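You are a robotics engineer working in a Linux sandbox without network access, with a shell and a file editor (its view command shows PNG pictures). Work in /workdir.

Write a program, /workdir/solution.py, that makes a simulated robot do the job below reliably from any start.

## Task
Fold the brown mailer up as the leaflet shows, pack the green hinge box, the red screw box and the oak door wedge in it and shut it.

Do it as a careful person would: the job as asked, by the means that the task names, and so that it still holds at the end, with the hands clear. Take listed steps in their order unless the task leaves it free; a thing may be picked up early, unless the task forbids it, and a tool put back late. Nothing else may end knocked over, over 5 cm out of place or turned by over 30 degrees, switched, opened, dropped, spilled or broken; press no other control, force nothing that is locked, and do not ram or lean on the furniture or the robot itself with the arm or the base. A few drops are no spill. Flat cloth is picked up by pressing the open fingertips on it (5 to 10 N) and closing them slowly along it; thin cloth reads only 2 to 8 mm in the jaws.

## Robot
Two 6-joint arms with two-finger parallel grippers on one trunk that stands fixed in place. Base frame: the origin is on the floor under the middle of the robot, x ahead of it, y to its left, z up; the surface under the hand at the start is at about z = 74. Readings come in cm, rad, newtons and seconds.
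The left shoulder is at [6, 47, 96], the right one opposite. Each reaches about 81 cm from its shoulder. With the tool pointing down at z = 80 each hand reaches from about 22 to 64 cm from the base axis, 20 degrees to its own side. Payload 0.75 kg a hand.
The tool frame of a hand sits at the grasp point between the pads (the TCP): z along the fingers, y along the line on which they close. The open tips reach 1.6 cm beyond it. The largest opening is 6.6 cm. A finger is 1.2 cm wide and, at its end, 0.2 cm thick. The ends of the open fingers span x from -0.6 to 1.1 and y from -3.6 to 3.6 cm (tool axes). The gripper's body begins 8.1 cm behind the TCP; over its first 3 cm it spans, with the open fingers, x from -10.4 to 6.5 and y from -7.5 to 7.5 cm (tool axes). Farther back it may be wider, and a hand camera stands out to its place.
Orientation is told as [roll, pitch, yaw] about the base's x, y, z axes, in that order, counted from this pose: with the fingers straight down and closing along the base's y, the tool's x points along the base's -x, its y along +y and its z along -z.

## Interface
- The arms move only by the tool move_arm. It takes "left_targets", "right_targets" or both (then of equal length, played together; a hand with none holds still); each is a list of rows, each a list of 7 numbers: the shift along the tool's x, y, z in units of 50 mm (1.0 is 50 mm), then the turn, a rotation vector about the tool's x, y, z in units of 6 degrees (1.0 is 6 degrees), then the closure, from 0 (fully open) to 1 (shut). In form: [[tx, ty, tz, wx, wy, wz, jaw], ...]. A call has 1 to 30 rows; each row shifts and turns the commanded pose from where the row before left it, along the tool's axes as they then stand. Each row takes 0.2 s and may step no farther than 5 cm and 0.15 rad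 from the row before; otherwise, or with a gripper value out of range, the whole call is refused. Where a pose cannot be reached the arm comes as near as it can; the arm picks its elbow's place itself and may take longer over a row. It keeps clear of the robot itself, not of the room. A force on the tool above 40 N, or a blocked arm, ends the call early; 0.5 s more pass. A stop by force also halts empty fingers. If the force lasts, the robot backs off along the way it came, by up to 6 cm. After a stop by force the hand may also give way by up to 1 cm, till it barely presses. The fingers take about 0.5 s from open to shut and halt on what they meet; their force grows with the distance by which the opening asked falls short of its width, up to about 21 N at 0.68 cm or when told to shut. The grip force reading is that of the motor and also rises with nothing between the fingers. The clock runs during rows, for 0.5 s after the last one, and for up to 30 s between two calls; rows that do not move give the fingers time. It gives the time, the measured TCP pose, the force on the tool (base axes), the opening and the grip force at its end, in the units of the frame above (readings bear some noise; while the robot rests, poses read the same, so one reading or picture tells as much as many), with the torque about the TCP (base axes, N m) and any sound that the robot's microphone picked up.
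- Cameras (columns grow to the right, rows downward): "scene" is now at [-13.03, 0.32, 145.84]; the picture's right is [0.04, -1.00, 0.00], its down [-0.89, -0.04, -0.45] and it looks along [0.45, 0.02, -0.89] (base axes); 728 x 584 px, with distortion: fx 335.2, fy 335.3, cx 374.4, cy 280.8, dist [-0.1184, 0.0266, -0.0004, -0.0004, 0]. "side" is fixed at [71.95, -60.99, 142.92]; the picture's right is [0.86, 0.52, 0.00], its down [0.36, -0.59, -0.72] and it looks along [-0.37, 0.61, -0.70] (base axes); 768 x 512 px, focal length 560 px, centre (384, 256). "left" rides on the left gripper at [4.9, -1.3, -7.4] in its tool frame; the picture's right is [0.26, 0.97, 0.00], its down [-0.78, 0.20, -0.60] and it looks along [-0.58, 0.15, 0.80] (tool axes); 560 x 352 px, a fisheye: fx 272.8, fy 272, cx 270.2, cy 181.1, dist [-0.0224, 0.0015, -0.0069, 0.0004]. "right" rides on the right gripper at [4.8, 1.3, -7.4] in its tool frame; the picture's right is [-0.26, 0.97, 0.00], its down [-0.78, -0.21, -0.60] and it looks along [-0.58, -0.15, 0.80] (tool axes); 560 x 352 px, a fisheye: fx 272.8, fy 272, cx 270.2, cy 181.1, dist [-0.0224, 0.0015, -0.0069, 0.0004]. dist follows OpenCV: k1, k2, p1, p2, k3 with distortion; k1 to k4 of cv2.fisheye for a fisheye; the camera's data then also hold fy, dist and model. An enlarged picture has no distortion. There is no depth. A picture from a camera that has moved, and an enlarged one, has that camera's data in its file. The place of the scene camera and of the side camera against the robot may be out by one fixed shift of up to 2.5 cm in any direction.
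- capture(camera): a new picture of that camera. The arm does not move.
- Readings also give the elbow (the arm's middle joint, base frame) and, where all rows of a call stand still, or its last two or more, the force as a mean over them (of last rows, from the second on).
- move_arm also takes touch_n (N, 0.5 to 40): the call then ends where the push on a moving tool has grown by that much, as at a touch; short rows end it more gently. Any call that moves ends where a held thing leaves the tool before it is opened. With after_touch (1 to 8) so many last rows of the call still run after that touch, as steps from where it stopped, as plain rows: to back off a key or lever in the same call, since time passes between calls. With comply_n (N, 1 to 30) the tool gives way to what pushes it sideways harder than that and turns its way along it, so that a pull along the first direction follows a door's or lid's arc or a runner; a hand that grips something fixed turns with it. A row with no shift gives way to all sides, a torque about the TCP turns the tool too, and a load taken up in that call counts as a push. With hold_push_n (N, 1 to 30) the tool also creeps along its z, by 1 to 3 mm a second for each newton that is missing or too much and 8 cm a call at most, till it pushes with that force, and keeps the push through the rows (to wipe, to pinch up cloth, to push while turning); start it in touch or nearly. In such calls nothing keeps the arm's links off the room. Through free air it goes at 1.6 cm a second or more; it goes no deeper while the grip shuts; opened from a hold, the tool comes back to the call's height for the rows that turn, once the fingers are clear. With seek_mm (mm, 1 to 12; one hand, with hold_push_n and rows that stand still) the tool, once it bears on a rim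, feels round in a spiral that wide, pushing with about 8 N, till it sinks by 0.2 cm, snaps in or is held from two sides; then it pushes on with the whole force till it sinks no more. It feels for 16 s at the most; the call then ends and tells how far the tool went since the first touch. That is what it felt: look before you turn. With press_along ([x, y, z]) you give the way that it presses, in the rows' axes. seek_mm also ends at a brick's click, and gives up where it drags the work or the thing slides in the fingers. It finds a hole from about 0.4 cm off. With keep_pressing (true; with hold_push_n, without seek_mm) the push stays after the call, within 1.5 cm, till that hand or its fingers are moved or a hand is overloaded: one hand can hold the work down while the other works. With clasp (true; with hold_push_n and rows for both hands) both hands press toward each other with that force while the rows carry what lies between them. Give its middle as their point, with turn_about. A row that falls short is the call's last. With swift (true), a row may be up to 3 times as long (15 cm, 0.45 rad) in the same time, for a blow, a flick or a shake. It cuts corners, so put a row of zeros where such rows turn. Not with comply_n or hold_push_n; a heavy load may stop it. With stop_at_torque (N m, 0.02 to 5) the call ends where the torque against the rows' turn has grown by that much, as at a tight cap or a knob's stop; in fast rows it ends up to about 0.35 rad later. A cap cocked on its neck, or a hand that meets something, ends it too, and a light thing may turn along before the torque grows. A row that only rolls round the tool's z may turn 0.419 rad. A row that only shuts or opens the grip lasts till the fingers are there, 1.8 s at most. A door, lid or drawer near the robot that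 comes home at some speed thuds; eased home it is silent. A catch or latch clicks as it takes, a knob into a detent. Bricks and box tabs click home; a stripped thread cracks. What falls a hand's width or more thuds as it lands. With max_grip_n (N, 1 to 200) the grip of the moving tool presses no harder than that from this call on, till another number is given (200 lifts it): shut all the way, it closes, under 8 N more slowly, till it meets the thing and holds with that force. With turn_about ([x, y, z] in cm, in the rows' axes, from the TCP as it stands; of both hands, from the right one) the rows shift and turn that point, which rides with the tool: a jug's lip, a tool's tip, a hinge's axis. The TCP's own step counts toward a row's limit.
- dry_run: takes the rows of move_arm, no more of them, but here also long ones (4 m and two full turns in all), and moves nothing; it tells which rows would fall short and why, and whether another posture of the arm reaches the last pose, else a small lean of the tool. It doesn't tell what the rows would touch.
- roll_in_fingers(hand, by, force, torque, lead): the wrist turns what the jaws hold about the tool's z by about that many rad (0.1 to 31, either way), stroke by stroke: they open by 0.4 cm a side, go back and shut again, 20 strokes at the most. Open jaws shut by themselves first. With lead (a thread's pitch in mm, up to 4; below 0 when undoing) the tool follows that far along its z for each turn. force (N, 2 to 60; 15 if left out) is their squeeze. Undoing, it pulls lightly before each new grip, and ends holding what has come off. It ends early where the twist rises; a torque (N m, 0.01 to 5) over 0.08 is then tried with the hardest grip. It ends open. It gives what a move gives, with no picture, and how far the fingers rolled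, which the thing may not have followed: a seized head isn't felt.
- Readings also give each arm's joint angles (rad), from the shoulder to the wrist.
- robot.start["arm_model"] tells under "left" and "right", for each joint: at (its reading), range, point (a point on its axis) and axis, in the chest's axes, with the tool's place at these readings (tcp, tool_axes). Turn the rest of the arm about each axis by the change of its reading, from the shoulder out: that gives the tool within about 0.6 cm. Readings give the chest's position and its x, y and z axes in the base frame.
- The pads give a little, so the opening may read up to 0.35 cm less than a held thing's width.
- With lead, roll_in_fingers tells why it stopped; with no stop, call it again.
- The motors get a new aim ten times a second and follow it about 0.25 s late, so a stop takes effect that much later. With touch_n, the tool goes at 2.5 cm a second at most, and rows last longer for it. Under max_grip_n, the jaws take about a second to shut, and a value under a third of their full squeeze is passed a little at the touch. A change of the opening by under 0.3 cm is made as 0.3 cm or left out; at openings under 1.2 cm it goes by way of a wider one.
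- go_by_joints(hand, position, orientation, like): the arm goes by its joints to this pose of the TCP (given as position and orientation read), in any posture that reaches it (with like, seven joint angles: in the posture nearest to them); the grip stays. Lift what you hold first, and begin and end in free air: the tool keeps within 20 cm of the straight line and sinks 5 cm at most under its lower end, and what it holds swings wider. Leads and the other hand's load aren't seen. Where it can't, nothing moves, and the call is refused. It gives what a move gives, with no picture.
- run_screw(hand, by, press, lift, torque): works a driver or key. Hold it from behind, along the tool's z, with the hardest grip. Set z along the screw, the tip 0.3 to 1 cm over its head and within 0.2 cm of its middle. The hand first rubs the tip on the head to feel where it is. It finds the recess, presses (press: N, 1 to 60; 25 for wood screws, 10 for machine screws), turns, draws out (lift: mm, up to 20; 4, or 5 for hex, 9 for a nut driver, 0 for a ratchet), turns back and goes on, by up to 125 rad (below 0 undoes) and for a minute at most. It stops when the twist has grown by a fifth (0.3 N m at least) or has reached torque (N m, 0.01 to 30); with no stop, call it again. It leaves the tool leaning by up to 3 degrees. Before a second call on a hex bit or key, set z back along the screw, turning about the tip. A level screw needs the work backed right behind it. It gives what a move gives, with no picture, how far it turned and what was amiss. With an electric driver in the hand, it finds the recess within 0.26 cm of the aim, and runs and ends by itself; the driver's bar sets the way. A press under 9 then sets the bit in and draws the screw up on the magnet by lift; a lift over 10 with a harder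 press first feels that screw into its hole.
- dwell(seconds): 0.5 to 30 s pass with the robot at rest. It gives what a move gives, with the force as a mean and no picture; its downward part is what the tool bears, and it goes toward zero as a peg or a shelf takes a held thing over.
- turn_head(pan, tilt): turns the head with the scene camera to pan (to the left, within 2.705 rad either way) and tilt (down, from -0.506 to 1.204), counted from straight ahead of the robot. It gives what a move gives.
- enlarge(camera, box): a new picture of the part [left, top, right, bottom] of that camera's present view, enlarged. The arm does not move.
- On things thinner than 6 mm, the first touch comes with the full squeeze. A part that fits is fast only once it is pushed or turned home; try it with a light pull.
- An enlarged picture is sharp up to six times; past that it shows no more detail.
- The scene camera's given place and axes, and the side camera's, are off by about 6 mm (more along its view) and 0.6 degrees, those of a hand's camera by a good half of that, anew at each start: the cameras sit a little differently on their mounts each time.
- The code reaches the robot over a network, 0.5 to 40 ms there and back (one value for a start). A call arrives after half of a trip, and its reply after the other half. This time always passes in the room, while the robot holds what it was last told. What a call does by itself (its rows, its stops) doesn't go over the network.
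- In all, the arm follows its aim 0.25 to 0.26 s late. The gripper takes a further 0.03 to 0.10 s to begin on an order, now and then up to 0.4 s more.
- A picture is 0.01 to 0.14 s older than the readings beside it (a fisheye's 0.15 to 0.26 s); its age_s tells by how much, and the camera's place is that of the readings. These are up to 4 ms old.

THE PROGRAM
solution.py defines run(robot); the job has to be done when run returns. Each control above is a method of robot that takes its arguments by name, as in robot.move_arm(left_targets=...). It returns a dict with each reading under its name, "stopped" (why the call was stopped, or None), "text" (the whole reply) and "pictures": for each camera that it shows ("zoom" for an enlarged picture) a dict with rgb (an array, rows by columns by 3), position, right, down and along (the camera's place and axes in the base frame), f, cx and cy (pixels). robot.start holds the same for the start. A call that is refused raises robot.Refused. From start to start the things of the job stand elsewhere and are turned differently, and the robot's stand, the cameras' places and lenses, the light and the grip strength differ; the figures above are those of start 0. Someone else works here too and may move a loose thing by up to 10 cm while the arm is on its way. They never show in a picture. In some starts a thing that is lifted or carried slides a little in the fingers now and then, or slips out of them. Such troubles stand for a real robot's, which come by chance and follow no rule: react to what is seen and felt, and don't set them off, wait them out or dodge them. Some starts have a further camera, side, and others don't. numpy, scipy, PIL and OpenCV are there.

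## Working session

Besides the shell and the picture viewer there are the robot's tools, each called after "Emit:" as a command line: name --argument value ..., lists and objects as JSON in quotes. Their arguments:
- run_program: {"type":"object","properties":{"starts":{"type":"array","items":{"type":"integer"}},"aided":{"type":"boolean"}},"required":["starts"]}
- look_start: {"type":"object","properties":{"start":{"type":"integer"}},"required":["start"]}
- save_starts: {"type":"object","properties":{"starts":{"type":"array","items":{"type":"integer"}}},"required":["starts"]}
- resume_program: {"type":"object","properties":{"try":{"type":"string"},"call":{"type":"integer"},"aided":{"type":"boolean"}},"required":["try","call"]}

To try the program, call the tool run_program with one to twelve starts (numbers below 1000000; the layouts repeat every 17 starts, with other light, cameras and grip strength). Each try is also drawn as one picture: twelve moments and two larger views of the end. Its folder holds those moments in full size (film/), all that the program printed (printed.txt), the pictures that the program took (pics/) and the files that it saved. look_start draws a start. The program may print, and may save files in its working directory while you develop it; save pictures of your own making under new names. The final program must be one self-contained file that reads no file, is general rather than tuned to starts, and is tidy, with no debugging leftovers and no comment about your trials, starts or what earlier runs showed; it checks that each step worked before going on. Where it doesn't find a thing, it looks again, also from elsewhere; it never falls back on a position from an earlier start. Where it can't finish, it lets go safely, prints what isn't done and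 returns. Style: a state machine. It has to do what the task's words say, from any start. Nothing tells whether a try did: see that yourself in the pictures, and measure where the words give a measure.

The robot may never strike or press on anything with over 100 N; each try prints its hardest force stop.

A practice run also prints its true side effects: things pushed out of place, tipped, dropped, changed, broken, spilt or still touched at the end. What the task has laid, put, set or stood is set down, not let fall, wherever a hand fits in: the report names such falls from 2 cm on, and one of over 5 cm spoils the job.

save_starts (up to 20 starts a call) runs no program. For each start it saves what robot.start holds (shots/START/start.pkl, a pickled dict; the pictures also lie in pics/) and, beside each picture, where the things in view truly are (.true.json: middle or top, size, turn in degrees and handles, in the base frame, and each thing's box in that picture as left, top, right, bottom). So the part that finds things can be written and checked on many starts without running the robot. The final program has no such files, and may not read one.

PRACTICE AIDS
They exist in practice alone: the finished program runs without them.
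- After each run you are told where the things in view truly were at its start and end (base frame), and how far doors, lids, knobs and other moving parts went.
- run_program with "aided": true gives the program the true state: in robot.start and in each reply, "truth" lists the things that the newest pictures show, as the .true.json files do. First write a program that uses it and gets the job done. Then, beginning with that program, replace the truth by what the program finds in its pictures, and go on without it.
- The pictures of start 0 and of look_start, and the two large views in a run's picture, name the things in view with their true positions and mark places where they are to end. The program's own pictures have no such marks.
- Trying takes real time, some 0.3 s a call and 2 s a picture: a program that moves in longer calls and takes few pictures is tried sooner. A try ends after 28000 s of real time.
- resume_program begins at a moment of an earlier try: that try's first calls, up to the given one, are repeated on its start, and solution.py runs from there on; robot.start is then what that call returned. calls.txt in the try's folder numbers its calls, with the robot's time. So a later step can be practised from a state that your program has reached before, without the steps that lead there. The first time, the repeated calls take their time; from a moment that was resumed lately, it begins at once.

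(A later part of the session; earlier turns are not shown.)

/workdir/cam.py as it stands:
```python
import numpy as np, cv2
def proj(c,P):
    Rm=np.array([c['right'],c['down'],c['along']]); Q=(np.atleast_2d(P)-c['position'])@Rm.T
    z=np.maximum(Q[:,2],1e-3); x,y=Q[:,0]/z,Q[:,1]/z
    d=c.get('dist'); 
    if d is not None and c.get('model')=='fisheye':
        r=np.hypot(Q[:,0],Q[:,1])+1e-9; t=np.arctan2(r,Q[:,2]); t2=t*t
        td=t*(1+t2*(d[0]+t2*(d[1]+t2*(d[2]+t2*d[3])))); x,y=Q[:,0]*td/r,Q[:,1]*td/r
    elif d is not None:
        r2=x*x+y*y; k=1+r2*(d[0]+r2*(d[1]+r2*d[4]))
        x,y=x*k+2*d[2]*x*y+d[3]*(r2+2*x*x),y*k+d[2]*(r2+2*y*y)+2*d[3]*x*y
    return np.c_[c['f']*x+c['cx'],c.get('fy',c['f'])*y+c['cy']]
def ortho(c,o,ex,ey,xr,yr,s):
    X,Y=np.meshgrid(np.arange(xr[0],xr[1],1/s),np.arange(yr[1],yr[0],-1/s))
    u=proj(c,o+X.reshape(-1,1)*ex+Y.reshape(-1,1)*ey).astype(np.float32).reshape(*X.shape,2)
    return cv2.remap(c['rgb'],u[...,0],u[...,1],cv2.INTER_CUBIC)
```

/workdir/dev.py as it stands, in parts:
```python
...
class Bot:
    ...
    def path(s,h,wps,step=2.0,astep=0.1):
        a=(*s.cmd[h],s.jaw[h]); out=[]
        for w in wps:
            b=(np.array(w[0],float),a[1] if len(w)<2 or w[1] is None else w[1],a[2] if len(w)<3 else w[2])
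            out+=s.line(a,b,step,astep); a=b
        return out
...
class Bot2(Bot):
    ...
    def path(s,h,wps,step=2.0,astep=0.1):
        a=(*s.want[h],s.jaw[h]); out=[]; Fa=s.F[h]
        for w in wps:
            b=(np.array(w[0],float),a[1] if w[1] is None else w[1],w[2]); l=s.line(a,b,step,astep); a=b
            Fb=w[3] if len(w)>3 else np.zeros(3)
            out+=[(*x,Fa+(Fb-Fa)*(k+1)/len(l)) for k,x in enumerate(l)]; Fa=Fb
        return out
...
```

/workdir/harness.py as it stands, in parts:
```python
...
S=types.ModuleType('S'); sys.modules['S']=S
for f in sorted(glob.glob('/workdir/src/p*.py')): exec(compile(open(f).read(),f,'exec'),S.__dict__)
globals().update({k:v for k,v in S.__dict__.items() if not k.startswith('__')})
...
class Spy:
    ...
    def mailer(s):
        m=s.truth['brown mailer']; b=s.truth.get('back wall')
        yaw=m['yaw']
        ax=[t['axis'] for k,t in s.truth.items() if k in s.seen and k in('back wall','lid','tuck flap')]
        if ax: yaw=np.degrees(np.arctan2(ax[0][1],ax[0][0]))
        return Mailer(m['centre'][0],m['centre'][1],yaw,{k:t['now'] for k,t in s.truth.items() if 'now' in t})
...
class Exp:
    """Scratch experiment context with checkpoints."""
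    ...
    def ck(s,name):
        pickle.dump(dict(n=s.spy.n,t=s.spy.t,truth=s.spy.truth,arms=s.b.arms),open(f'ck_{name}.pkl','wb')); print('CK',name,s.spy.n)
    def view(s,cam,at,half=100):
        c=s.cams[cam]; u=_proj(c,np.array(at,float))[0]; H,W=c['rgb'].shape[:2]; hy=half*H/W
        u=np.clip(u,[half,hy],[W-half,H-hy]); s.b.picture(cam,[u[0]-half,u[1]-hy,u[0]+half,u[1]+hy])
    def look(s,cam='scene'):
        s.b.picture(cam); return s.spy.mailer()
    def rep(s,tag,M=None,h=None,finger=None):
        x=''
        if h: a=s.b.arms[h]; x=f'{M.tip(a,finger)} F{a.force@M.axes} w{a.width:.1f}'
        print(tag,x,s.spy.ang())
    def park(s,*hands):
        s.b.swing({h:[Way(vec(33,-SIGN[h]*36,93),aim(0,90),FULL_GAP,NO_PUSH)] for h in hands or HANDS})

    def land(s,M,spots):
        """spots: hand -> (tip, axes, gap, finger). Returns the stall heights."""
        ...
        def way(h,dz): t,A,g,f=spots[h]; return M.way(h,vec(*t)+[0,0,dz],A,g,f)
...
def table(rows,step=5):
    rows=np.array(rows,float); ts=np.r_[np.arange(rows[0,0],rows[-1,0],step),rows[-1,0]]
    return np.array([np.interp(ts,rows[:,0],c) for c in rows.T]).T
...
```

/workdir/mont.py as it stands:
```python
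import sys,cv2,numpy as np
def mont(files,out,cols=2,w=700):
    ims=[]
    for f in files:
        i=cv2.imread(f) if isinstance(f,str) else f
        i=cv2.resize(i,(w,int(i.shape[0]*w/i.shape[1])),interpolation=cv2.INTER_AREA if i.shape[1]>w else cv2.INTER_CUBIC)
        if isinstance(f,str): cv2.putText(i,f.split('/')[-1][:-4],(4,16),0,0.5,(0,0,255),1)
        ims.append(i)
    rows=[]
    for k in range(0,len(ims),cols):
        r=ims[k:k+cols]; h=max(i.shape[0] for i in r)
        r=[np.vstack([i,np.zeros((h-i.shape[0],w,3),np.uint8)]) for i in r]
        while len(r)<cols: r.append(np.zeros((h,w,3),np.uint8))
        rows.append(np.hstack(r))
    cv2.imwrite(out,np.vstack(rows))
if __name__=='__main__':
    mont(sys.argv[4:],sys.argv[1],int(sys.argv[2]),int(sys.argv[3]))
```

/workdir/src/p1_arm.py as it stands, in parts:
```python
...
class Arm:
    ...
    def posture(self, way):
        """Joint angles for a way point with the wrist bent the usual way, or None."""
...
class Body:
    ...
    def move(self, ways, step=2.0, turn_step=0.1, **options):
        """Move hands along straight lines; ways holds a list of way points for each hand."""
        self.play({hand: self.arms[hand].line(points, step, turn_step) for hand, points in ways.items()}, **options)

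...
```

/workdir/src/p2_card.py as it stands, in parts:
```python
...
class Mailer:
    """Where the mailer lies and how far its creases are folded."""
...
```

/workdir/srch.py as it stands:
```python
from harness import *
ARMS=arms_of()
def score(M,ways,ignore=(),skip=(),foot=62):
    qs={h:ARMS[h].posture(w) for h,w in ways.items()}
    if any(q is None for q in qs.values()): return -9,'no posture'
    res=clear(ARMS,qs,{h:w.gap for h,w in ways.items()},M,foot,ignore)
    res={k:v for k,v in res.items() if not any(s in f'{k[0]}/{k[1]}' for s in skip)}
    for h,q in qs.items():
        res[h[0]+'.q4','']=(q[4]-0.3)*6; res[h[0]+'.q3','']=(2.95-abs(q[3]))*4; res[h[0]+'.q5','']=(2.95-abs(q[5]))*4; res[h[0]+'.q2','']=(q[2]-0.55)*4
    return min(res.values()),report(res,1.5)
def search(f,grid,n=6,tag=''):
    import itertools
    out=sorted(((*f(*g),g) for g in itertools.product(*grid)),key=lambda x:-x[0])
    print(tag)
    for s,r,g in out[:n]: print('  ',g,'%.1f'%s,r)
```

```bash
cd /workdir && cat > solution.py <<'E'
import sys; sys.path.insert(0,'/workdir')
from harness import *
def earway(M,h,s,phi,wall,r=3.9,hh=2.0,out=0.2,F=0,g=5):
    w=vec(0,s*cos(wall),sin(wall)); n=vec(0,-s*sin(wall),cos(wall)); X=vec(1,0,0)
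    d=cos(phi)*X+sin(phi)*n; t=-sin(phi)*X+cos(phi)*n
    return M.way(h,vec(EAR_X,s*FLOOR_Y,0.15)+hh*w+r*d-out*t,aim(180,42),g,(0,s,0),push=F*t)
def run(robot):
    e=Exp(robot,(32,'front')); b=e.b; L,R=LEFT,RIGHT; M=e.spy.mailer()
    H=aim(180,74); ht=(2,0,0.3)
    for h in (R,L):
        o=OTHER[h]
        e.go({o:M.way(o,(2,0,9),H,4),h:M.way(h,(17,-7.5,4),aim(180,42),5,(0,-1,0))}); M=e.look()
        z=e.land(M,{o:(ht,H,4,None)}); M0=M
        b.move({o:[M0.way(o,(*ht[:2],z[o]),H,4,push=(0,0,-14))]})
        for s,nm in ((-1,'front'),(1,'back')):
            M=e.look(); e.rep(nm); wall=M.folds[nm+' wall']; f=(0,s,0)
            b.move({h:[M.way(h,(16.5,s*7.3,2.5),aim(180,42),5,f),M.way(h,(13.1,s*7.3,2.2),aim(180,42),5,f)]})
            T=table([(0,3.9,0),(45,3.9,1.5),(90,3.9,3),(148,4.2,4.5)],10)
            for k in range(0,len(T),4):
                b.move({h:[earway(M,h,s,t,wall,r,F=F) for t,r,F in T[k:k+4]]},step=0.8); e.look(); e.rep(T[k:k+4][-1,0],M,h,f)
            b.robot.dwell(seconds=8); e.look(); e.rep('dwelt',M,h,f); e.view('scene',M.origin+[0,0,5],80)
            b.move({h:[earway(M,h,s,t,wall) for t in (130,110,90)]+[M.way(h,(16.5,s*2.5,2.5),aim(180,42),5,f)]},step=1.2); e.look(); e.rep('off')
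        b.move({o:[M0.way(o,(*ht[:2],z[o]),H,4),M0.way(o,(2,0,9),H,4)]}); M=e.look(); e.rep('up')
    e.park(); e.look(); e.rep('done');  e.view('scene',M.origin+[0,0,5],80); e.ck('ears')
E
```

```text
(no output)
```

Emit:
resume_program --try "032_start6" --call 94 --aided true

```text
start 6: the program ran to its end; ended at 275 s after 79 calls; force stops 0; side effects: none; picture: runs/033_start6/film.png
truly, at the start (base frame, cm): brown mailer middle [32.4, -5.9, 74.1], turned -98.0 degrees; green hinge box middle [24.9, 40.8, 74.9], turned -17.0 degrees; brown mailer inside top [32.8, -5.9, 74.3], turned -98.0 degrees; red screw box middle [28.6, -34.8, 74.9], turned -167.0 degrees; oak door wedge middle [42.0, -30.8, 74.9], turned 155.0 degrees; brown mailer right back ear middle [39.4, -18.7, 74.1], turned to 0.0 degrees (shut 90.0, open 0.0); brown mailer right lid wing middle [48.3, -18.9, 74.1], turned to 0.0 degrees (shut 90.0, open 0.0); brown mailer right wall top middle [30.2, -22.0, 74.1], turned to 0.0 degrees (shut 90.0, open 0.0); brown mailer left outer wall middle [34.1, 6.7, 74.1], turned to -0.0 degrees (shut 90.0, open 0.0); brown mailer right inner wall middle [29.7, -25.4, 74.1], turned to 0.0 degrees (shut 90.0, open 0.0); brown mailer left wall top middle [34.6, 10.2, 74.1], turned to 0.0 degrees (shut 90.0, open 0.0); brown mailer right outer wall middle [30.7, -18.5, 74.1], turned to -0.0 degrees (shut 90.0, open 0.0); brown mailer left inner wall middle [35.0, 13.6, 74.1], turned to 0.0 degrees (shut 90.0, open 0.0); brown mailer left back ear middle [42.6, 4.6, 74.1], turned to 0.0 degrees (shut 90.0, open 0.0); brown mailer left front ear middle [25.4, 6.9, 74.1], turned to -0.0 degrees (shut 90.0, open 0.0); brown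 mailer back wall middle [41.1, -7.1, 74.1], turned to -0.0 degrees (shut 90.0, open 0.0)
truly, at the end (base frame, cm): brown mailer middle [40.5, 1.2, 74.1], turned -95.0 degrees; green hinge box middle [24.9, 40.8, 74.9], turned -17.0 degrees; brown mailer inside top [40.9, 1.2, 74.3], turned -95.0 degrees; red screw box middle [28.6, -34.8, 74.9], turned -167.0 degrees; oak door wedge middle [42.0, -30.8, 74.9], turned 155.0 degrees; brown mailer left inner wall middle [42.2, 20.8, 74.2], turned to 0.1 degrees (shut 90.0, open 0.0); brown mailer right inner wall middle [38.9, -18.4, 74.2], turned to -0.0 degrees (shut 90.0, open 0.0); brown mailer left wall top middle [41.9, 17.4, 74.2], turned to 0.2 degrees (shut 90.0, open 0.0); brown mailer right wall top middle [39.1, -15.0, 74.2], turned to 0.2 degrees (shut 90.0, open 0.0); brown mailer left front ear middle [36.8, 11.4, 77.9], turned to 76.7 degrees (shut 90.0, open 0.0); brown mailer left outer wall middle [41.6, 13.9, 74.2], turned to 0.0 degrees (shut 90.0, open 0.0); brown mailer right front ear middle [35.1, -8.5, 77.8], turned to 70.3 degrees (shut 90.0, open 0.0); brown mailer right outer wall middle [39.4, -11.5, 74.2], turned to 0.1 degrees (shut 90.0, open 0.0); brown mailer right lid wing middle [51.6, -10.6, 84.0], turned to 0.1 degrees (shut 90.0, open 0.0); brown mailer left back ear middle [46.2, 10.0, 78.0], turned to 89.2 degrees (shut 90.0, open 0.0); brown mailer left lid wing middle [52.9, 10.8, 84.5], turned to 18.8 degrees (shut 90.0, open 0.0)
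truly, parts that move: brown mailer right back ear turns from 90 (shut) to 0 (open) degrees: 0 at the start, -0.6 to 152 on the way, 90 at the end; brown mailer right lid wing turns from 90 (shut) to 0 (open) degrees: 0 at the start, 0 to 0.1 on the way, 0.1 at the end; brown mailer right wall top turns from 90 (shut) to 0 (open) degrees: 0 at the start, 0 to 0.2 on the way, 0.2 at the end; brown mailer left outer wall turns from 90 (shut) to 0 (open) degrees: -0 at the start, -0 to 0.1 on the way, 0 at the end; brown mailer right inner wall turns from 90 (shut) to 0 (open) degrees: 0 at the start, 0 to 0 on the way, -0 at the end; brown mailer left wall top turns from 90 (shut) to 0 (open) degrees: 0 at the start, 0 to 0.3 on the way, 0.2 at the end; brown mailer right outer wall turns from 90 (shut) to 0 (open) degrees: -0 at the start, -0 to 2.3 on the way, 0.1 at the end; brown mailer left inner wall turns from 90 (shut) to 0 (open) degrees: 0 at the start, 0 to 0.1 on the way, 0.1 at the end
 -2.8 ] w5.0 B=78 F=75 TK~-4 lW~19 lid~-10 rBE=70 rFE=97 |[40.4, 1.0, 74.1] -95 t0
110.0 [7.72 2.83 3.3 ] F[ 4.75 -4.02  2.5 ] w5.0 B=73 F=75 TK~-4 lW~19 lid~-10 rBE=112 rFE=112 |[40.4, 1.0, 74.1] -95 t0
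148.0 [5.75 4.87 3.18] F[ 3.74 -3.91  2.1 ] w5.0 B=64 F=75 TK~-4 lW~19 lid~-10 rBE=151 rFE=103 |[40.4, 1.0, 74.1] -95 t0
dwelt [5.75 4.87 3.18] F[ 3.74 -3.91  2.1 ] w5.0 B=62 F=75 TK~-4 lW~19 lid~-10 rBE=152 rFE=101 |[40.4, 1.0, 74.1] -95 t0
off  B=62 F=68 TK~-4 lW~19 lid~-10 rBE=90 rFE=70 |[40.4, 1.1, 74.1] -95 t0
up  B=62 F=68 TK~-4 lW=19 lid=-10 rBE=90 rFE=70 |[40.4, 1.1, 74.1] -95 t0
  land right (2, 0, 0.3) err 0.18 d 0.5 F [-4.8 -7.  11.6]
front  B=63 F=68 TK~-4 lW~19 lid~-10 rBE=90 rFE=70 |[40.6, 1.3, 74.1] -95 t0
30.0 [12.69 -4.72  2.73] F[-3.5  -4.91  1.4 ] w5.0 B=63 F=84 TK~-4 lFE=22 lW~19 lid~-10 rBE=90 rFE=70 |[40.6, 1.3, 74.1] -95 t0
70.0 [10.26 -3.12  3.73] F[-2.94 -5.66  2.7 ] w5.0 B=63 F=84 TK~-4 lFE=70 lW=19 lid~-10 rBE=90 rFE=70 |[40.6, 1.3, 74.1] -95 t0
110.0 [ 7.33 -3.58  3.59] F[-3.38 -4.    1.8 ] w5.0 B=63 F=76 TK~-4 lFE=124 lW~19 lid~-10 rBE=90 rFE=70 |[40.6, 1.3, 74.1] -95 t0
148.0 [ 5.21 -5.4   2.73] F[-1.13  2.72  2.3 ] w5.0 B=63 F=69 TK~-4 lFE=168 lW~19 lid~-10 rBE=90 rFE=70 |[40.6, 1.3, 74.1] -95 t0
dwelt [ 5.21 -5.4   2.73] F[-1.13  2.72  2.3 ] w5.0 B=63 F=66 TK~-4 lFE=171 lW~19 lid~-10 rBE=90 rFE=70 |[40.6, 1.3, 74.1] -95 t0
off  B=63 F=68 TK~-4 lFE=102 lW~19 lid~-10 rBE=90 rFE=70 |[40.5, 1.3, 74.1] -95 t0
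back  B=63 F=68 TK~-4 lFE=102 lW~19 lid~-10 rBE=90 rFE=70 |[40.5, 1.3, 74.1] -95 t0
30.0 [13.24  5.05  2.5 ] F[-2.27  5.63 -4.7 ] w5.0 B=64 F=68 TK~-4 lBE=23 lFE=102 lW=19 lid~-10 rBE=90 rFE=70 |[40.6, 1.2, 74.1] -95 t0
70.0 [10.46  3.04  3.66] F[-0.81  4.95 -4.3 ] w5.0 B=64 F=68 TK~-4 lBE=70 lFE=102 lW=19 lid~-10 rBE=90 rFE=70 |[40.6, 1.2, 74.1] -95 t0
110.0 [7.5  3.18 4.07] F[-2.14 -4.49  1.4 ] w5.0 B=65 F=68 TK~-4 lBE=113 lFE=109 lW=19 lid~-10 rBE=90 rFE=70 |[40.5, 1.2, 74.1] -95 t0
148.0 [5.77 4.8  3.3 ] F[-2.75 -4.34  2.5 ] w5.0 B=62 F=68 TK~-4 lBE=149 lFE=102 lW=19 lid~-10 rBE=90 rFE=70 |[40.5, 1.2, 74.1] -95 t0
dwelt [5.77 4.8  3.3 ] F[-2.75 -4.34  2.5 ] w5.0 B=62 F=68 TK~-4 lBE=151 lFE=102 lW=19 lid~-10 rBE=90 rFE=70 |[40.5, 1.2, 74.1] -95 t0
off  B=62 F=68 TK~-4 lBE=89 lFE=77 lW~19 lid~-10 rBE=90 rFE=70 |[40.5, 1.2, 74.1] -95 t0
up  B=62 F=68 TK~-4 lBE=89 lFE=77 lW~19 lid=-10 rBE=90 rFE=70 |[40.5, 1.2, 74.1] -95 t0
done  B~62 F~68 TK~-4 lBE=89 lFE=77 lW=19 lid~-10 rBE~90 rFE=70 |[40.5, 1.2, 74.1] -95 t0
CK ears 173
```

```bash
cd /workdir && head -16 runs/033_start6/printed.txt; python3 mont.py v/a.png 3 500 $(ls runs/033_start6/pics/*zoom.png | tail -5)
```

```text
  land left (2, 0, 0.3) err 0.16 d 0.5 F [-5.8  6.8 12.1]
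front  B=76 F=84 TK~-4 lW~19 lid=-10 rFE=-7 |[40.4, 1.0, 74.1] -95 t0
30.0 [12.43 -4.13  2.43] F[ 1.6  -4.89  0.6 ] w5.0 B=76 F=86 TK~-4 lW~19 lid=-10 rFE=26 |[40.4, 1.0, 74.1] -95 t0
70.0 [10.46 -1.91  2.89] F[ 3.47 -3.13  1.7 ] w5.0 B=76 F=86 TK~-4 lW~19 lid~-10 rFE=72 |[40.4, 1.0, 74.1] -95 t0
110.0 [ 7.44 -2.24  2.75] F[ 4.11 -2.47  2.8 ] w5.0 B=76 F=80 TK~-4 lW~19 lid~-10 rFE=117 |[40.4, 1.0, 74.1] -95 t0
148.0 [ 5.15 -4.53  2.26] F[2.49 0.2  2.2 ] w5.0 B=76 F=76 TK~-4 lW~19 lid=-10 rFE=162 |[40.4, 1.0, 74.1] -95 t0
dwelt [ 5.15 -4.53  2.26] F[2.49 0.2  2.2 ] w5.0 B=76 F=76 TK~-4 lW~19 lid=-10 rFE=162 |[40.4, 1.0, 74.1] -95 t0
off  B=76 F=75 TK~-4 lW~19 lid=-10 rFE=97 |[40.4, 1.0, 74.1] -95 t0
back  B=76 F=75 TK~-4 lW~19 lid=-10 rFE=97 |[40.4, 1.0, 74.1] -95 t0
30.0 [12.84  4.84  2.43] F[-0.79  5.86 -4.2 ] w5.0 B=78 F=75 TK~-4 lW~19 lid~-10 rBE=23 rFE=97 |[40.4, 1.0, 74.1] -95 t0
70.0 [10.42  2.59  3.09] F[ 1.99  0.17 -2.8 ] w5.0 B=78 F=75 TK~-4 lW~19 lid~-10 rBE=70 rFE=97 |[40.4, 1.0, 74.1] -95 t0
110.0 [7.72 2.83 3.3 ] F[ 4.75 -4.02  2.5 ] w5.0 B=73 F=75 TK~-4 lW~19 lid~-10 rBE=112 rFE=112 |[40.4, 1.0, 74.1] -95 t0
148.0 [5.75 4.87 3.18] F[ 3.74 -3.91  2.1 ] w5.0 B=64 F=75 TK~-4 lW~19 lid~-10 rBE=151 rFE=103 |[40.4, 1.0, 74.1] -95 t0
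dwelt [5.75 4.87 3.18] F[ 3.74 -3.91  2.1 ] w5.0 B=62 F=75 TK~-4 lW~19 lid~-10 rBE=152 rFE=101 |[40.4, 1.0, 74.1] -95 t0
off  B=62 F=68 TK~-4 lW~19 lid~-10 rBE=90 rFE=70 |[40.4, 1.1, 74.1] -95 t0
up  B=62 F=68 TK~-4 lW=19 lid=-10 rBE=90 rFE=70 |[40.4, 1.1, 74.1] -95 t0
```

View /workdir/v/a.png

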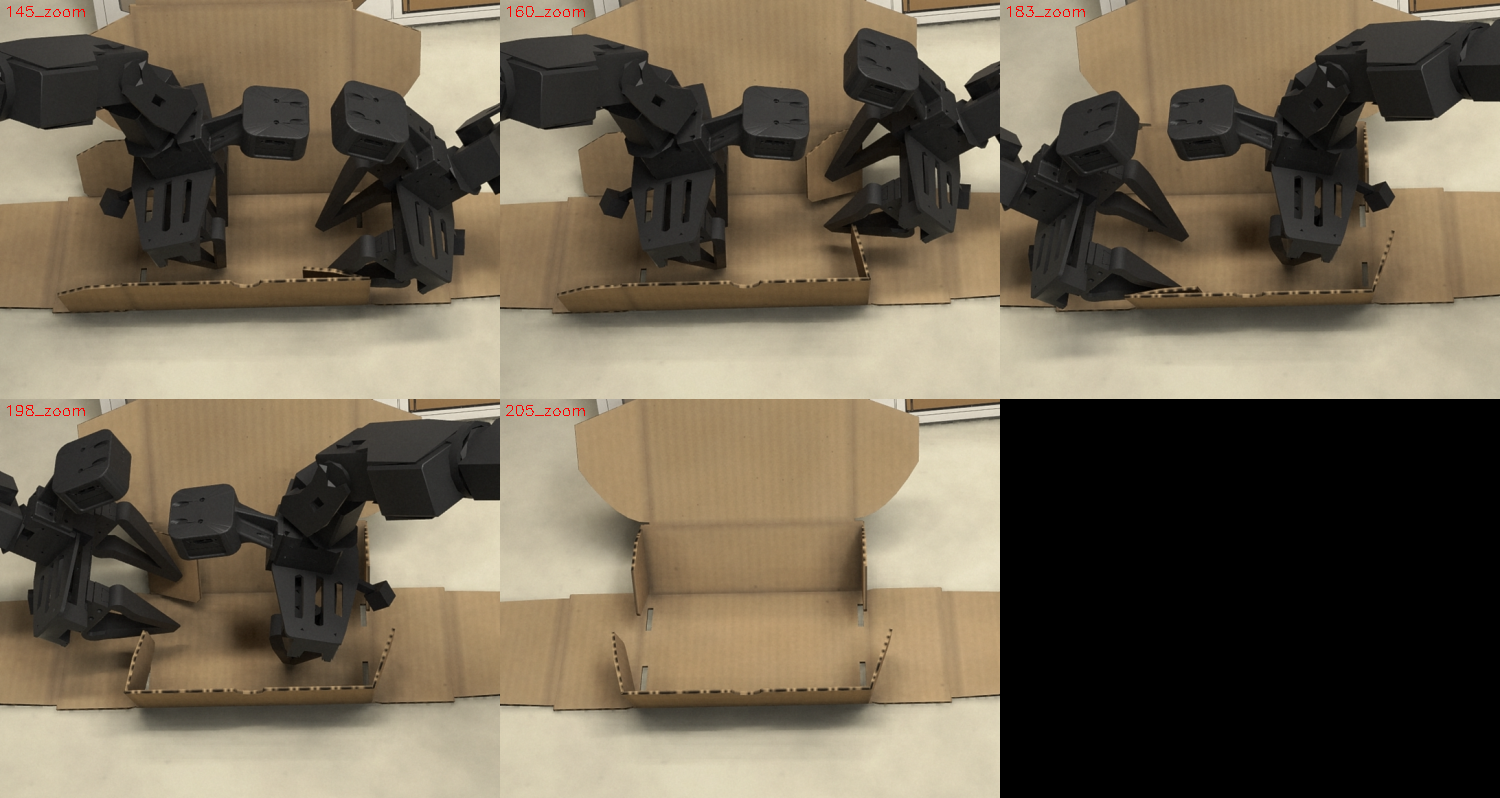

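```bash
cd /workdir
cat > t1.py <<'E'
from srch import *
L,R=LEFT,RIGHT
for cx in (40,35):
    f={'front wall':84,'back wall':79,'lid':-8}|{f'{h} {n} ear':85 for h in HANDS for n in('front','back')}
    M=Mailer(cx,0,-90,f)
    for s in (-1,1):
        for y in (10,6.6): print(cx,s,y,score(M,{L:M.way(L,(8,s*y,3),aim(180,33)),R:M.way(R,(2,0,0.3),aim(180,74),4)}))
    for roll in (90,-90):
        for tip,p,g in (((23.7,0,0),78,6.5),((19,0,0.3),35,6.5),((13,0,6),30,6.5),((9.8,0,3.5),45,5),((9.8,0,3),90,1)):
            w={h:M.way(h,tip,aim(180,p,roll),g,(1,0,-0.3)) for h in HANDS}
            print(cx,roll,tip,p,score(M,w),ARMS[R].posture(w[R]),'D405 dir',-(M.axes.T@w[R].R[:,0]))
E
python3 t1.py
```

```text
40 -1 10 (np.float64(-0.1042467317955917), 'r.rail/lid=-0.1 l.q5/=0.6 r.cube/rFE=0.9')
40 -1 6.6 (np.float64(-0.1042467317955917), 'r.rail/lid=-0.1 l.finger/lFE=-0.0 l.finger/F=0.1 r.cube/rFE=0.9 l.q5/=1.0')
40 1 10 (np.float64(-0.1042467317955917), 'r.rail/lid=-0.1 l.finger/lW=-0.0 l.d405/lW=0.4 r.cube/rFE=0.9 l.rail/lW=1.2')
40 1 6.6 (np.float64(-0.1042467317955917), 'r.rail/lid=-0.1 l.finger/lBE=-0.1 l.finger/B=-0.0 l.finger/lW=0.1 l.d405/lW=0.6 r.cube/rFE=0.9 l.finger/lid=1.2 l.rail/lW=1.3')
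40 90 (23.7, 0, 0) 78 (np.float64(1.9426191090321088), '') [0.57 0.55 1.87 0.3  0.62 0.33] D405 dir [0. 1. 0.]
40 90 (19, 0, 0.3) 35 (np.float64(1.751398317723698), '') [ 0.34  0.65  2.03  1.56  0.88 -1.  ] D405 dir [0. 1. 0.]
40 90 (13, 0, 6) 30 (np.float64(3.532131541661655), '') [ 0.46  0.56  1.98  1.61  0.89 -0.86] D405 dir [0. 1. 0.]
40 90 (9.8, 0, 3.5) 45 (np.float64(0.9731494283532153), 'l.d405/lW=1.0 r.d405/rW=1.0') [ 0.61  0.6   1.83  1.31  0.64 -0.47] D405 dir [0. 1. 0.]
40 90 (9.8, 0, 3) 90 (np.float64(0.04007953282455834), 'r.d405/lid=0.0 l.d405/lid=0.0 l.finger/lFE=0.2 r.finger/rFE=0.2 l.finger/lBE=0.3 r.finger/rBE=0.3 r.d405/rW=0.4 l.d405/lW=0.4 l.d405/TK=0.4 r.d405/TK=0.4') [0.84 0.76 1.35 0.   1.04 0.84] D405 dir [0. 1. 0.]
40 -90 (23.7, 0, 0) 78 (np.float64(0.5701703127656597), 'r.q5/=0.6 l.q5/=0.6') [ 0.57  0.55  1.87  0.3   0.62 -2.81] D405 dir [-0. -1.  0.]
40 -90 (19, 0, 0.3) 35 (np.float64(1.7513604057091499), '') [0.34 0.65 2.04 1.57 0.88 2.14] D405 dir [-0. -1.  0.]
40 -90 (13, 0, 6) 30 (np.float64(2.663268741779371), '') [0.46 0.56 1.98 1.62 0.89 2.28] D405 dir [-0. -1.  0.]
40 -90 (9.8, 0, 3.5) 45 (np.float64(1.1356922899500024), 'l.q5/=1.1 r.q5/=1.1') [0.61 0.6  1.83 1.31 0.64 2.67] D405 dir [-0. -1.  0.]
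40 -90 (9.8, 0, 3) 90 (np.float64(0.1599568984556022), 'r.finger/rFE=0.2 l.finger/lFE=0.2 r.finger/rBE=0.5 l.finger/lBE=0.5') [ 0.84  0.76  1.35 -0.    1.04 -2.31] D405 dir [-0. -1.  0.]
35 -1 10 (np.float64(-0.10412230558791609), 'r.rail/lid=-0.1 l.rail/deck=0.0 l.q5/=0.1 r.cube/rFE=0.9')
35 -1 6.6 (np.float64(-0.10412230558791609), 'r.rail/lid=-0.1 l.finger/lFE=-0.0 l.finger/F=0.1 l.q5/=0.4 r.cube/rFE=0.9')
35 1 10 (np.float64(-0.10412230558791609), 'r.rail/lid=-0.1 l.finger/lW=-0.0 l.d405/lW=0.4 r.cube/rFE=0.9 l.rail/lW=1.2')
35 1 6.6 (np.float64(-0.10412230558791609), 'r.rail/lid=-0.1 l.finger/lBE=-0.1 l.finger/B=-0.0 l.finger/lW=0.1 l.d405/lW=0.6 r.cube/rFE=0.9 l.finger/lid=1.2 l.rail/lW=1.3')
35 90 (23.7, 0, 0) 78 (np.float64(1.340539195915592), 'r.q4/=1.3 l.q4/=1.3') [0.65 0.47 2.05 0.34 0.52 0.36] D405 dir [0. 1. 0.]
35 90 (19, 0, 0.3) 35 (np.float64(1.751599354137113), '') [ 0.4   0.59  2.22  1.72  0.87 -1.16] D405 dir [0. 1. 0.]
35 90 (13, 0, 6) 30 (np.float64(3.3926638815763055), '') [ 0.53  0.48  2.16  1.76  0.87 -0.99] D405 dir [0. 1. 0.]
35 90 (9.8, 0, 3.5) 45 (np.float64(0.9729949758960513), 'l.d405/lW=1.0 r.d405/rW=1.0') [ 0.68  0.52  2.    1.49  0.58 -0.62] D405 dir [0. 1. 0.]
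35 90 (9.8, 0, 3) 90 (np.float64(0.040071642094224064), 'r.d405/lid=0.0 l.d405/lid=0.0 r.finger/rFE=0.2 l.finger/lFE=0.2 l.finger/lBE=0.3 r.finger/rBE=0.3 r.d405/rW=0.4 l.d405/lW=0.4 l.d405/TK=0.4 r.d405/TK=0.4') [0.91 0.66 1.53 0.   0.95 0.91] D405 dir [0. 1. 0.]
35 -90 (23.7, 0, 0) 78 (np.float64(0.6851993234552545), 'r.q5/=0.7 l.q5/=0.7 r.q4/=1.3 l.q4/=1.3') [ 0.65  0.47  2.05  0.34  0.52 -2.78] D405 dir [-0. -1.  0.]
35 -90 (19, 0, 0.3) 35 (np.float64(1.751760440189429), '') [0.4  0.59 2.22 1.72 0.87 1.98] D405 dir [-0. -1.  0.]
35 -90 (13, 0, 6) 30 (np.float64(3.205443665447593), '') [0.53 0.48 2.16 1.76 0.86 2.15] D405 dir [-0. -1.  0.]
35 -90 (9.8, 0, 3.5) 45 (np.float64(1.625896996681671), '') [0.69 0.52 2.   1.49 0.58 2.52] D405 dir [-0. -1.  0.]
35 -90 (9.8, 0, 3) 90 (np.float64(0.15992567035273672), 'r.finger/rFE=0.2 l.finger/lFE=0.2 l.finger/lBE=0.5 r.finger/rBE=0.5') [ 0.91  0.66  1.53 -0.    0.95 -2.23] D405 dir [-0. -1.  0.]
```

```bash
cd /workdir && cat > ex_ear.py <<'E'
from harness import *
EA=aim(180,33)
def earway(M,h,s,phi,wall,outer,r=3.3,hh=1.5,F=0):
    w=vec(0,s*cos(wall),sin(wall)); n=vec(0,-s*sin(wall),cos(wall)); X=vec(1,0,0)
    d=cos(phi)*X+sin(phi)*n; t=-sin(phi)*X+cos(phi)*n
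    tip=vec(EAR_X,s*FLOOR_Y,0.15)+hh*w+r*d-0.25*t; tip[2]=1.6
    g=np.clip(outer-s*tip[1],0,6.5)
    return M.way(h,tip,EA,g,(0,-s,0),push=F*t*[1,1,0])
def ear_ways(M,h,s,wall):
    f=(0,-s,0)
    pre=[M.way(h,(16.5,s*8.4,2.0),EA,0.9,f),M.way(h,(12.6,s*8.4,1.6),EA,0.9,f)]
    T=table([(0,wall,9.3,0),(45,wall,9.3,1),(100,wall,9.2,2),(125,wall+4,7.4,1.5),(150,88,5.85,0)],10)
    go=[earway(M,h,s,t,w,o,F=F) for t,w,o,F in T]
    back=[M.way(h,(x,s*5.85,1.6),EA,g,(0,s,0)) for x,g in ((6.5,2.6),(7.2,3.3),(9,3.5),(12,3.5),(16.5,3.5))]
    return pre,go,back
if __name__=='__main__':
    from srch import score
    for s,nm in ((-1,'front'),(1,'back')):
        for k,phi,wall in ((0,0,79),(1,0,79),(6,45,79),(12,100,79),(15,130,83),(17,150,88)):
            M=Mailer(38,0,-90,{'front wall':84,'back wall':79,'lid':-10,nm+' wall':wall,f'right {nm} ear':phi})
            a,b,c=ear_ways(M,RIGHT,s,79); print(nm,phi,score(M,{RIGHT:(a+b)[k],LEFT:M.way(LEFT,(2,-1.2,0.3),aim(180,74),2.5)})[1])
E
python3 ex_ear.py
cat > solution.py <<'E'
import sys; sys.path.insert(0,'/workdir')
from ex_ear import *
def run(robot):
    e=Exp(robot,(32,'front')); b=e.b; L,R=LEFT,RIGHT; M=e.spy.mailer()
    H=aim(180,74); ht=(2,-1.2,0.3); g=2.5
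    for h in (R,L):
        o=OTHER[h]
        e.go({o:M.way(o,(2,-1.2,9),H,g),h:ear_ways(M,h,-1,84)[0][0]}); M=e.look()
        z=e.land(M,{o:(ht,H,g,None)}); M0=M
        b.move({o:[M0.way(o,(*ht[:2],z[o]),H,g,push=(0,0,-12))]})
        for s,nm in ((-1,'front'),(1,'back')):
            M=e.look(); e.rep(nm); wall=M.folds[nm+' wall']; f=(0,-s,0)
            pre,go,back=ear_ways(M,h,s,wall)
            b.move({h:pre})
            for k in range(0,len(go),4):
                b.move({h:go[k:k+4]},step=0.8); e.look(); e.rep(k,M,h,f)
            b.robot.dwell(seconds=8); e.view('scene',M.origin+[0,0,5],80); e.rep('dwelt',M,h,f); 
            b.move({h:back},step=0.8); e.look(); e.rep('off')
        b.move({o:[M0.way(o,(*ht[:2],z[o]),H,g),M0.way(o,(2,-1.2,9),H,g)]}); M=e.look(); e.rep('up')
    e.park(); e.look(); e.rep('done');  e.view('scene',M.origin+[0,0,5],80); e.ck('ears')
E
```

```text
front 0 r.q5/=-0.1 l.rail/lid=1.0 r.cube/table=1.4
front 0 r.q5/=0.1 r.finger/rFE=0.4 l.rail/lid=1.0 r.cube/table=1.0
front 45 r.finger/rFE=0.2 r.q5/=0.4 l.rail/lid=1.0 r.cube/table=1.0
front 100 r.q5/=0.6 l.rail/lid=1.0 r.cube/table=1.0 r.finger/rFE=1.3
front 130 r.q5/=0.8 l.rail/lid=1.0 r.finger/rFE=1.0 r.finger/F=1.0 r.cube/table=1.0 l.finger/F=1.3
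front 150 r.finger/F=0.1 r.finger/rFE=0.2 l.finger/F=0.7 r.q5/=0.9 l.rail/lid=1.0 r.cube/table=1.0
back 0 l.rail/lid=1.0 l.finger/F=1.2 r.cube/table=1.4
back 0 r.finger/rBE=0.4 l.rail/lid=1.0 r.cube/table=1.0 l.finger/F=1.2
back 45 r.finger/rBE=0.2 l.rail/lid=1.0 r.cube/table=1.0 l.finger/F=1.2
back 100 l.rail/lid=1.0 r.cube/table=1.0 l.finger/F=1.2 r.finger/rBE=1.3 r.d405/rW=1.4
back 130 l.rail/lid=0.5 r.finger/rW=0.8 r.d405/rW=0.9 r.finger/rBE=1.0 r.finger/B=1.0 r.cube/table=1.0 l.finger/F=1.2
back 150 l.rail/lid=-0.1 r.d405/rW=0.1 r.finger/B=0.1 r.finger/rW=0.1 r.finger/rBE=0.2 r.cube/table=1.0 r.finger/lid=1.0 r.rail/rW=1.1 l.finger/F=1.2 l.rail/lW=1.5
```

```bash
cd /workdir && sed -i 's/^EA=aim(180,33)/EAS={1:aim(180,33),-1:aim(184,38)}/; s/return M.way(h,tip,EA,g/return M.way(h,tip,EAS[s],g/; s/    f=(0,-s,0)$/    f=(0,-s,0); EA=EAS[s]/' ex_ear.py && python3 ex_ear.py | head -3 && sed -i 's/-1\.2/-1.7/g; s/g=2.5/g=1.8/' solution.py
```

```text
front 0 r.q5/=0.4 l.rail/lid=1.0
front 0 r.finger/rFE=0.3 r.q5/=0.6 l.rail/lid=1.0
front 45 r.finger/rFE=-0.0 r.q5/=0.9 l.rail/lid=1.0
```

Emit:
resume_program --try "032_start6" --call 94 --aided true

```text
start 6: the program ran to its end; ended at 282 s after 75 calls; force stops 0; side effects: none; picture: runs/034_start6/film.png
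truly, at the start (base frame, cm): brown mailer middle [32.4, -5.9, 74.1], turned -98.0 degrees; green hinge box middle [24.9, 40.8, 74.9], turned -17.0 degrees; brown mailer inside top [32.8, -5.9, 74.3], turned -98.0 degrees; red screw box middle [28.6, -34.8, 74.9], turned -167.0 degrees; oak door wedge middle [42.0, -30.8, 74.9], turned 155.0 degrees; brown mailer right back ear middle [39.4, -18.7, 74.1], turned to 0.0 degrees (shut 90.0, open 0.0); brown mailer right lid wing middle [48.3, -18.9, 74.1], turned to 0.0 degrees (shut 90.0, open 0.0); brown mailer right wall top middle [30.2, -22.0, 74.1], turned to 0.0 degrees (shut 90.0, open 0.0); brown mailer left outer wall middle [34.1, 6.7, 74.1], turned to -0.0 degrees (shut 90.0, open 0.0); brown mailer right inner wall middle [29.7, -25.4, 74.1], turned to 0.0 degrees (shut 90.0, open 0.0); brown mailer left wall top middle [34.6, 10.2, 74.1], turned to 0.0 degrees (shut 90.0, open 0.0); brown mailer right outer wall middle [30.7, -18.5, 74.1], turned to -0.0 degrees (shut 90.0, open 0.0); brown mailer left inner wall middle [35.0, 13.6, 74.1], turned to 0.0 degrees (shut 90.0, open 0.0); brown mailer left back ear middle [42.6, 4.6, 74.1], turned to 0.0 degrees (shut 90.0, open 0.0); brown mailer left front ear middle [25.4, 6.9, 74.1], turned to -0.0 degrees (shut 90.0, open 0.0); brown mailer back wall middle [41.1, -7.1, 74.1], turned to -0.0 degrees (shut 90.0, open 0.0)
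truly, at the end (base frame, cm): brown mailer middle [40.5, 1.2, 74.1], turned -94.0 degrees; green hinge box middle [24.9, 40.8, 74.9], turned -17.0 degrees; brown mailer inside top [40.9, 1.2, 74.3], turned -94.0 degrees; red screw box middle [28.6, -34.8, 74.9], turned -167.0 degrees; oak door wedge middle [42.0, -30.8, 74.9], turned 155.0 degrees; brown mailer left inner wall middle [42.0, 20.8, 74.2], turned to 0.1 degrees (shut 90.0, open 0.0); brown mailer right inner wall middle [39.0, -18.4, 74.2], turned to -0.0 degrees (shut 90.0, open 0.0); brown mailer left wall top middle [41.7, 17.4, 74.2], turned to 0.2 degrees (shut 90.0, open 0.0); brown mailer right wall top middle [39.2, -15.0, 74.2], turned to 0.1 degrees (shut 90.0, open 0.0); brown mailer left front ear middle [37.7, 10.7, 77.4], turned to 89.2 degrees (shut 90.0, open 0.0); brown mailer left outer wall middle [41.5, 13.9, 74.2], turned to 0.4 degrees (shut 90.0, open 0.0); brown mailer left lid wing middle [49.4, 11.2, 85.7], turned to 15.7 degrees (shut 90.0, open 0.0); brown mailer right lid wing middle [48.3, -10.2, 85.5], turned to 0.1 degrees (shut 90.0, open 0.0); brown mailer right outer wall middle [39.5, -11.5, 74.2], turned to 0.2 degrees (shut 90.0, open 0.0); brown mailer right front ear middle [36.3, -7.9, 77.4], turned to 87.2 degrees (shut 90.0, open 0.0); brown mailer left back ear middle [44.9, 10.3, 77.6], turned to 86.0 degrees (shut 90.0, open 0.0)
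truly, parts that move: brown mailer right back ear turns from 90 (shut) to 0 (open) degrees: 0 at the start, -0.6 to 152.8 on the way, 90.5 at the end; brown mailer right lid wing turns from 90 (shut) to 0 (open) degrees: 0 at the start, 0 to 0.1 on the way, 0.1 at the end; brown mailer right wall top turns from 90 (shut) to 0 (open) degrees: 0 at the start, 0 to 0.2 on the way, 0.1 at the end; brown mailer left outer wall turns from 90 (shut) to 0 (open) degrees: -0 at the start, -0 to 0.4 on the way, 0.4 at the end; brown mailer right inner wall turns from 90 (shut) to 0 (open) degrees: 0 at the start, 0 to 0 on the way, -0 at the end; brown mailer left wall top turns from 90 (shut) to 0 (open) degrees: 0 at the start, 0 to 0.3 on the way, 0.2 at the end; brown mailer right outer wall turns from 90 (shut) to 0 (open) degrees: -0 at the start, -0 to 0.4 on the way, 0.2 at the end; brown mailer left inner wall turns from 90 (shut) to 0 (open) degrees: 0 at the start, 0 to 0.1 on the way, 0.1 at the end
5 t0
4 [10.47  3.5   1.95] F[ 3.2  -1.14 -0.5 ] w6.2 B=81 F=84 TK~-4 lW~19 lid~-10 rBE=63 rFE=87 |[40.5, 1.0, 74.1] -95 t0
8 [8.09 3.3  1.89] F[ 4.49 -4.65  3.2 ] w5.7 B=75 F=84 TK~-4 lW~19 lid~-10 rBE=110 rFE=87 |[40.5, 1.0, 74.1] -95 t0
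12 [6.74 4.74 1.73] F[ 4.88 -3.21  2.8 ] w2.0 B=75 F=84 TK~-4 lW~19 lid~-10 rBE=152 rFE=87 |[40.5, 1.0, 74.1] -95 t0
dwelt [6.74 4.74 1.73] F[ 4.88 -3.21  2.8 ] w2.0 B=75 F=84 TK~-4 lW~19 lid=-11 rBE=153 rFE=87 |[40.5, 1.0, 74.1] -94 t0
off  B=80 F=84 TK~-4 lW~19 lid~-11 rBE=91 rFE=87 |[40.4, 1.0, 74.1] -95 t0
up  B=80 F=84 TK~-4 lW=19 lid=-11 rBE=91 rFE=87 |[40.4, 1.0, 74.1] -95 t0
  land right (2, -1.7, 0.3) err 0.16 d 0.5 F [-5.8 -8.3 12.1]
front  B=78 F=84 TK~-4 lW~19 lid=-10 rBE=91 rFE=87 |[40.7, 1.3, 74.1] -95 t0
0 [11.8  -4.58  1.84] F[-1.96 -4.99  1.3 ] w5.0 B=78 F=92 TK~-4 lFE=32 lW~19 lid~-10 rBE=91 rFE=87 |[40.7, 1.3, 74.1] -95 t0
4 [10.48 -2.76  1.99] F[-3.51 -4.53  2.  ] w6.4 B=78 F=91 TK~-4 lFE=68 lW~19 lid~-10 rBE=91 rFE=87 |[40.7, 1.3, 74.1] -95 t0
8 [ 8.04 -2.62  1.86] F[-4.43 -3.21  3.  ] w5.9 B=78 F=82 TK~-4 lFE=109 lW~19 lid~-10 rBE=91 rFE=87 |[40.6, 1.3, 74.1] -95 t0
12 [ 6.55 -4.06  1.66] F[-4.97 -6.17  3.1 ] w1.9 B=78 F=91 TK~-4 lFE=151 lW~19 lid~-10 rBE=90 rFE=87 |[40.7, 1.2, 74.1] -95 t0
dwelt [ 6.55 -4.06  1.66] F[-4.97 -6.17  3.1 ] w1.9 B=78 F=91 TK~-4 lFE=151 lW~19 lid~-10 rBE=90 rFE=87 |[40.7, 1.2, 74.1] -95 t0
off  B=78 F=84 TK~-4 lFE=89 lW~19 lid~-10 rBE=90 rFE=87 |[40.7, 1.2, 74.1] -95 t0
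back  B=78 F=84 TK~-4 lFE=89 lW~19 lid~-10 rBE=90 rFE=87 |[40.7, 1.2, 74.1] -95 t0
0 [12.24  4.46  1.51] F[-0.59  6.67 -3.5 ] w4.8 B=83 F=84 TK~-4 lBE=29 lFE=89 lW=19 lid~-10 rBE=90 rFE=87 |[40.7, 1.2, 74.1] -95 t0
4 [10.41  2.66  1.46] F[-0.85  5.04 -3.9 ] w6.2 B=84 F=84 TK~-4 lBE=67 lFE=89 lW=19 lid~-10 rBE=90 rFE=87 |[40.6, 1.2, 74.1] -95 t0
8 [7.82 2.72 2.05] F[-0.6   3.36 -1.1 ] w5.7 B=76 F=84 TK~-4 lBE=112 lFE=89 lW=19 lid~-10 rBE=90 rFE=87 |[40.6, 1.2, 74.1] -95 t0
12 [6.84 4.18 1.83] F[-1.83  1.34 -0.5 ] w2.0 B=79 F=84 TK~-4 lBE=146 lFE=89 lW=19 lid~-10 rBE=90 rFE=87 |[40.6, 1.2, 74.1] -95 t0
dwelt [6.84 4.18 1.83] F[-1.83  1.34 -0.5 ] w2.0 B=80 F=84 TK~-4 lBE=146 lFE=89 lW=19 lid~-10 rBE=90 rFE=87 |[40.6, 1.2, 74.1] -95 t0
off  B=80 F=84 TK~-4 lBE=86 lFE=89 lW=16 lid~-10 rBE=90 rFE=87 |[40.5, 1.2, 74.1] -94 t0
up  B=80 F=84 TK~-4 lBE=86 lFE=89 lW=16 lid=-10 rBE=90 rFE=87 |[40.5, 1.2, 74.1] -94 t0
done  B~80 F~84 TK~-4 lBE=86 lFE=89 lW=16 lid~-10 rBE~90 rFE=87 |[40.5, 1.2, 74.1] -94 t0
CK ears 169
```

```bash
cd /workdir
cat > solution.py <<'E'
import sys; sys.path.insert(0,'/workdir')
from harness import *
def run(robot):
    e=Exp(robot,(34,'ears')); b=e.b; L,R=LEFT,RIGHT; M=e.spy.mailer()
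    out=(1,0,0); A=aim(180,78,90); F=7; r=6.0; H=16.4
    e.go({h:M.way(h,(23.7,0,3),A,6.5,out) for h in HANDS}); M=e.look()
    z=e.land(M,{h:((23.7,0,0),A,6.5,out) for h in HANDS})
    def ways(ts,fs,down=0): return {h:[M.way(h,(H+r*cos(t),0,z[h]+r*sin(t)),A,6.5,out,-vec(cos(t),0,sin(t))*f-[0,0,down]) for t,f in zip(ts,fs)] for h in HANDS}
    b.move(ways([0],[F/2],2),step=0.4); b.move(ways([0],[F]),step=0.4); e.look(); e.rep('edge',M,R,out)
    for ts in ([3,7,13],[19,25,31],[37,43,49],[55,61,67]):
        b.move(ways(ts,np.interp(ts,[30,70],[F,4])),step=0.7); e.look(); e.rep(ts[-1],M,R,out)
    b.robot.dwell(seconds=4); e.view('scene',M.origin+[0,0,5],130)
    b.move({h:[M.way(h,(21,0,6.5),A,6.5,out),M.way(h,(25,0,6.5),A,6.5,out)] for h in HANDS},step=1); e.look(); e.rep('off'); e.view('scene',M.origin+[0,0,5],130)
    e.ck('curl')
E
```

```text
(no output)
```

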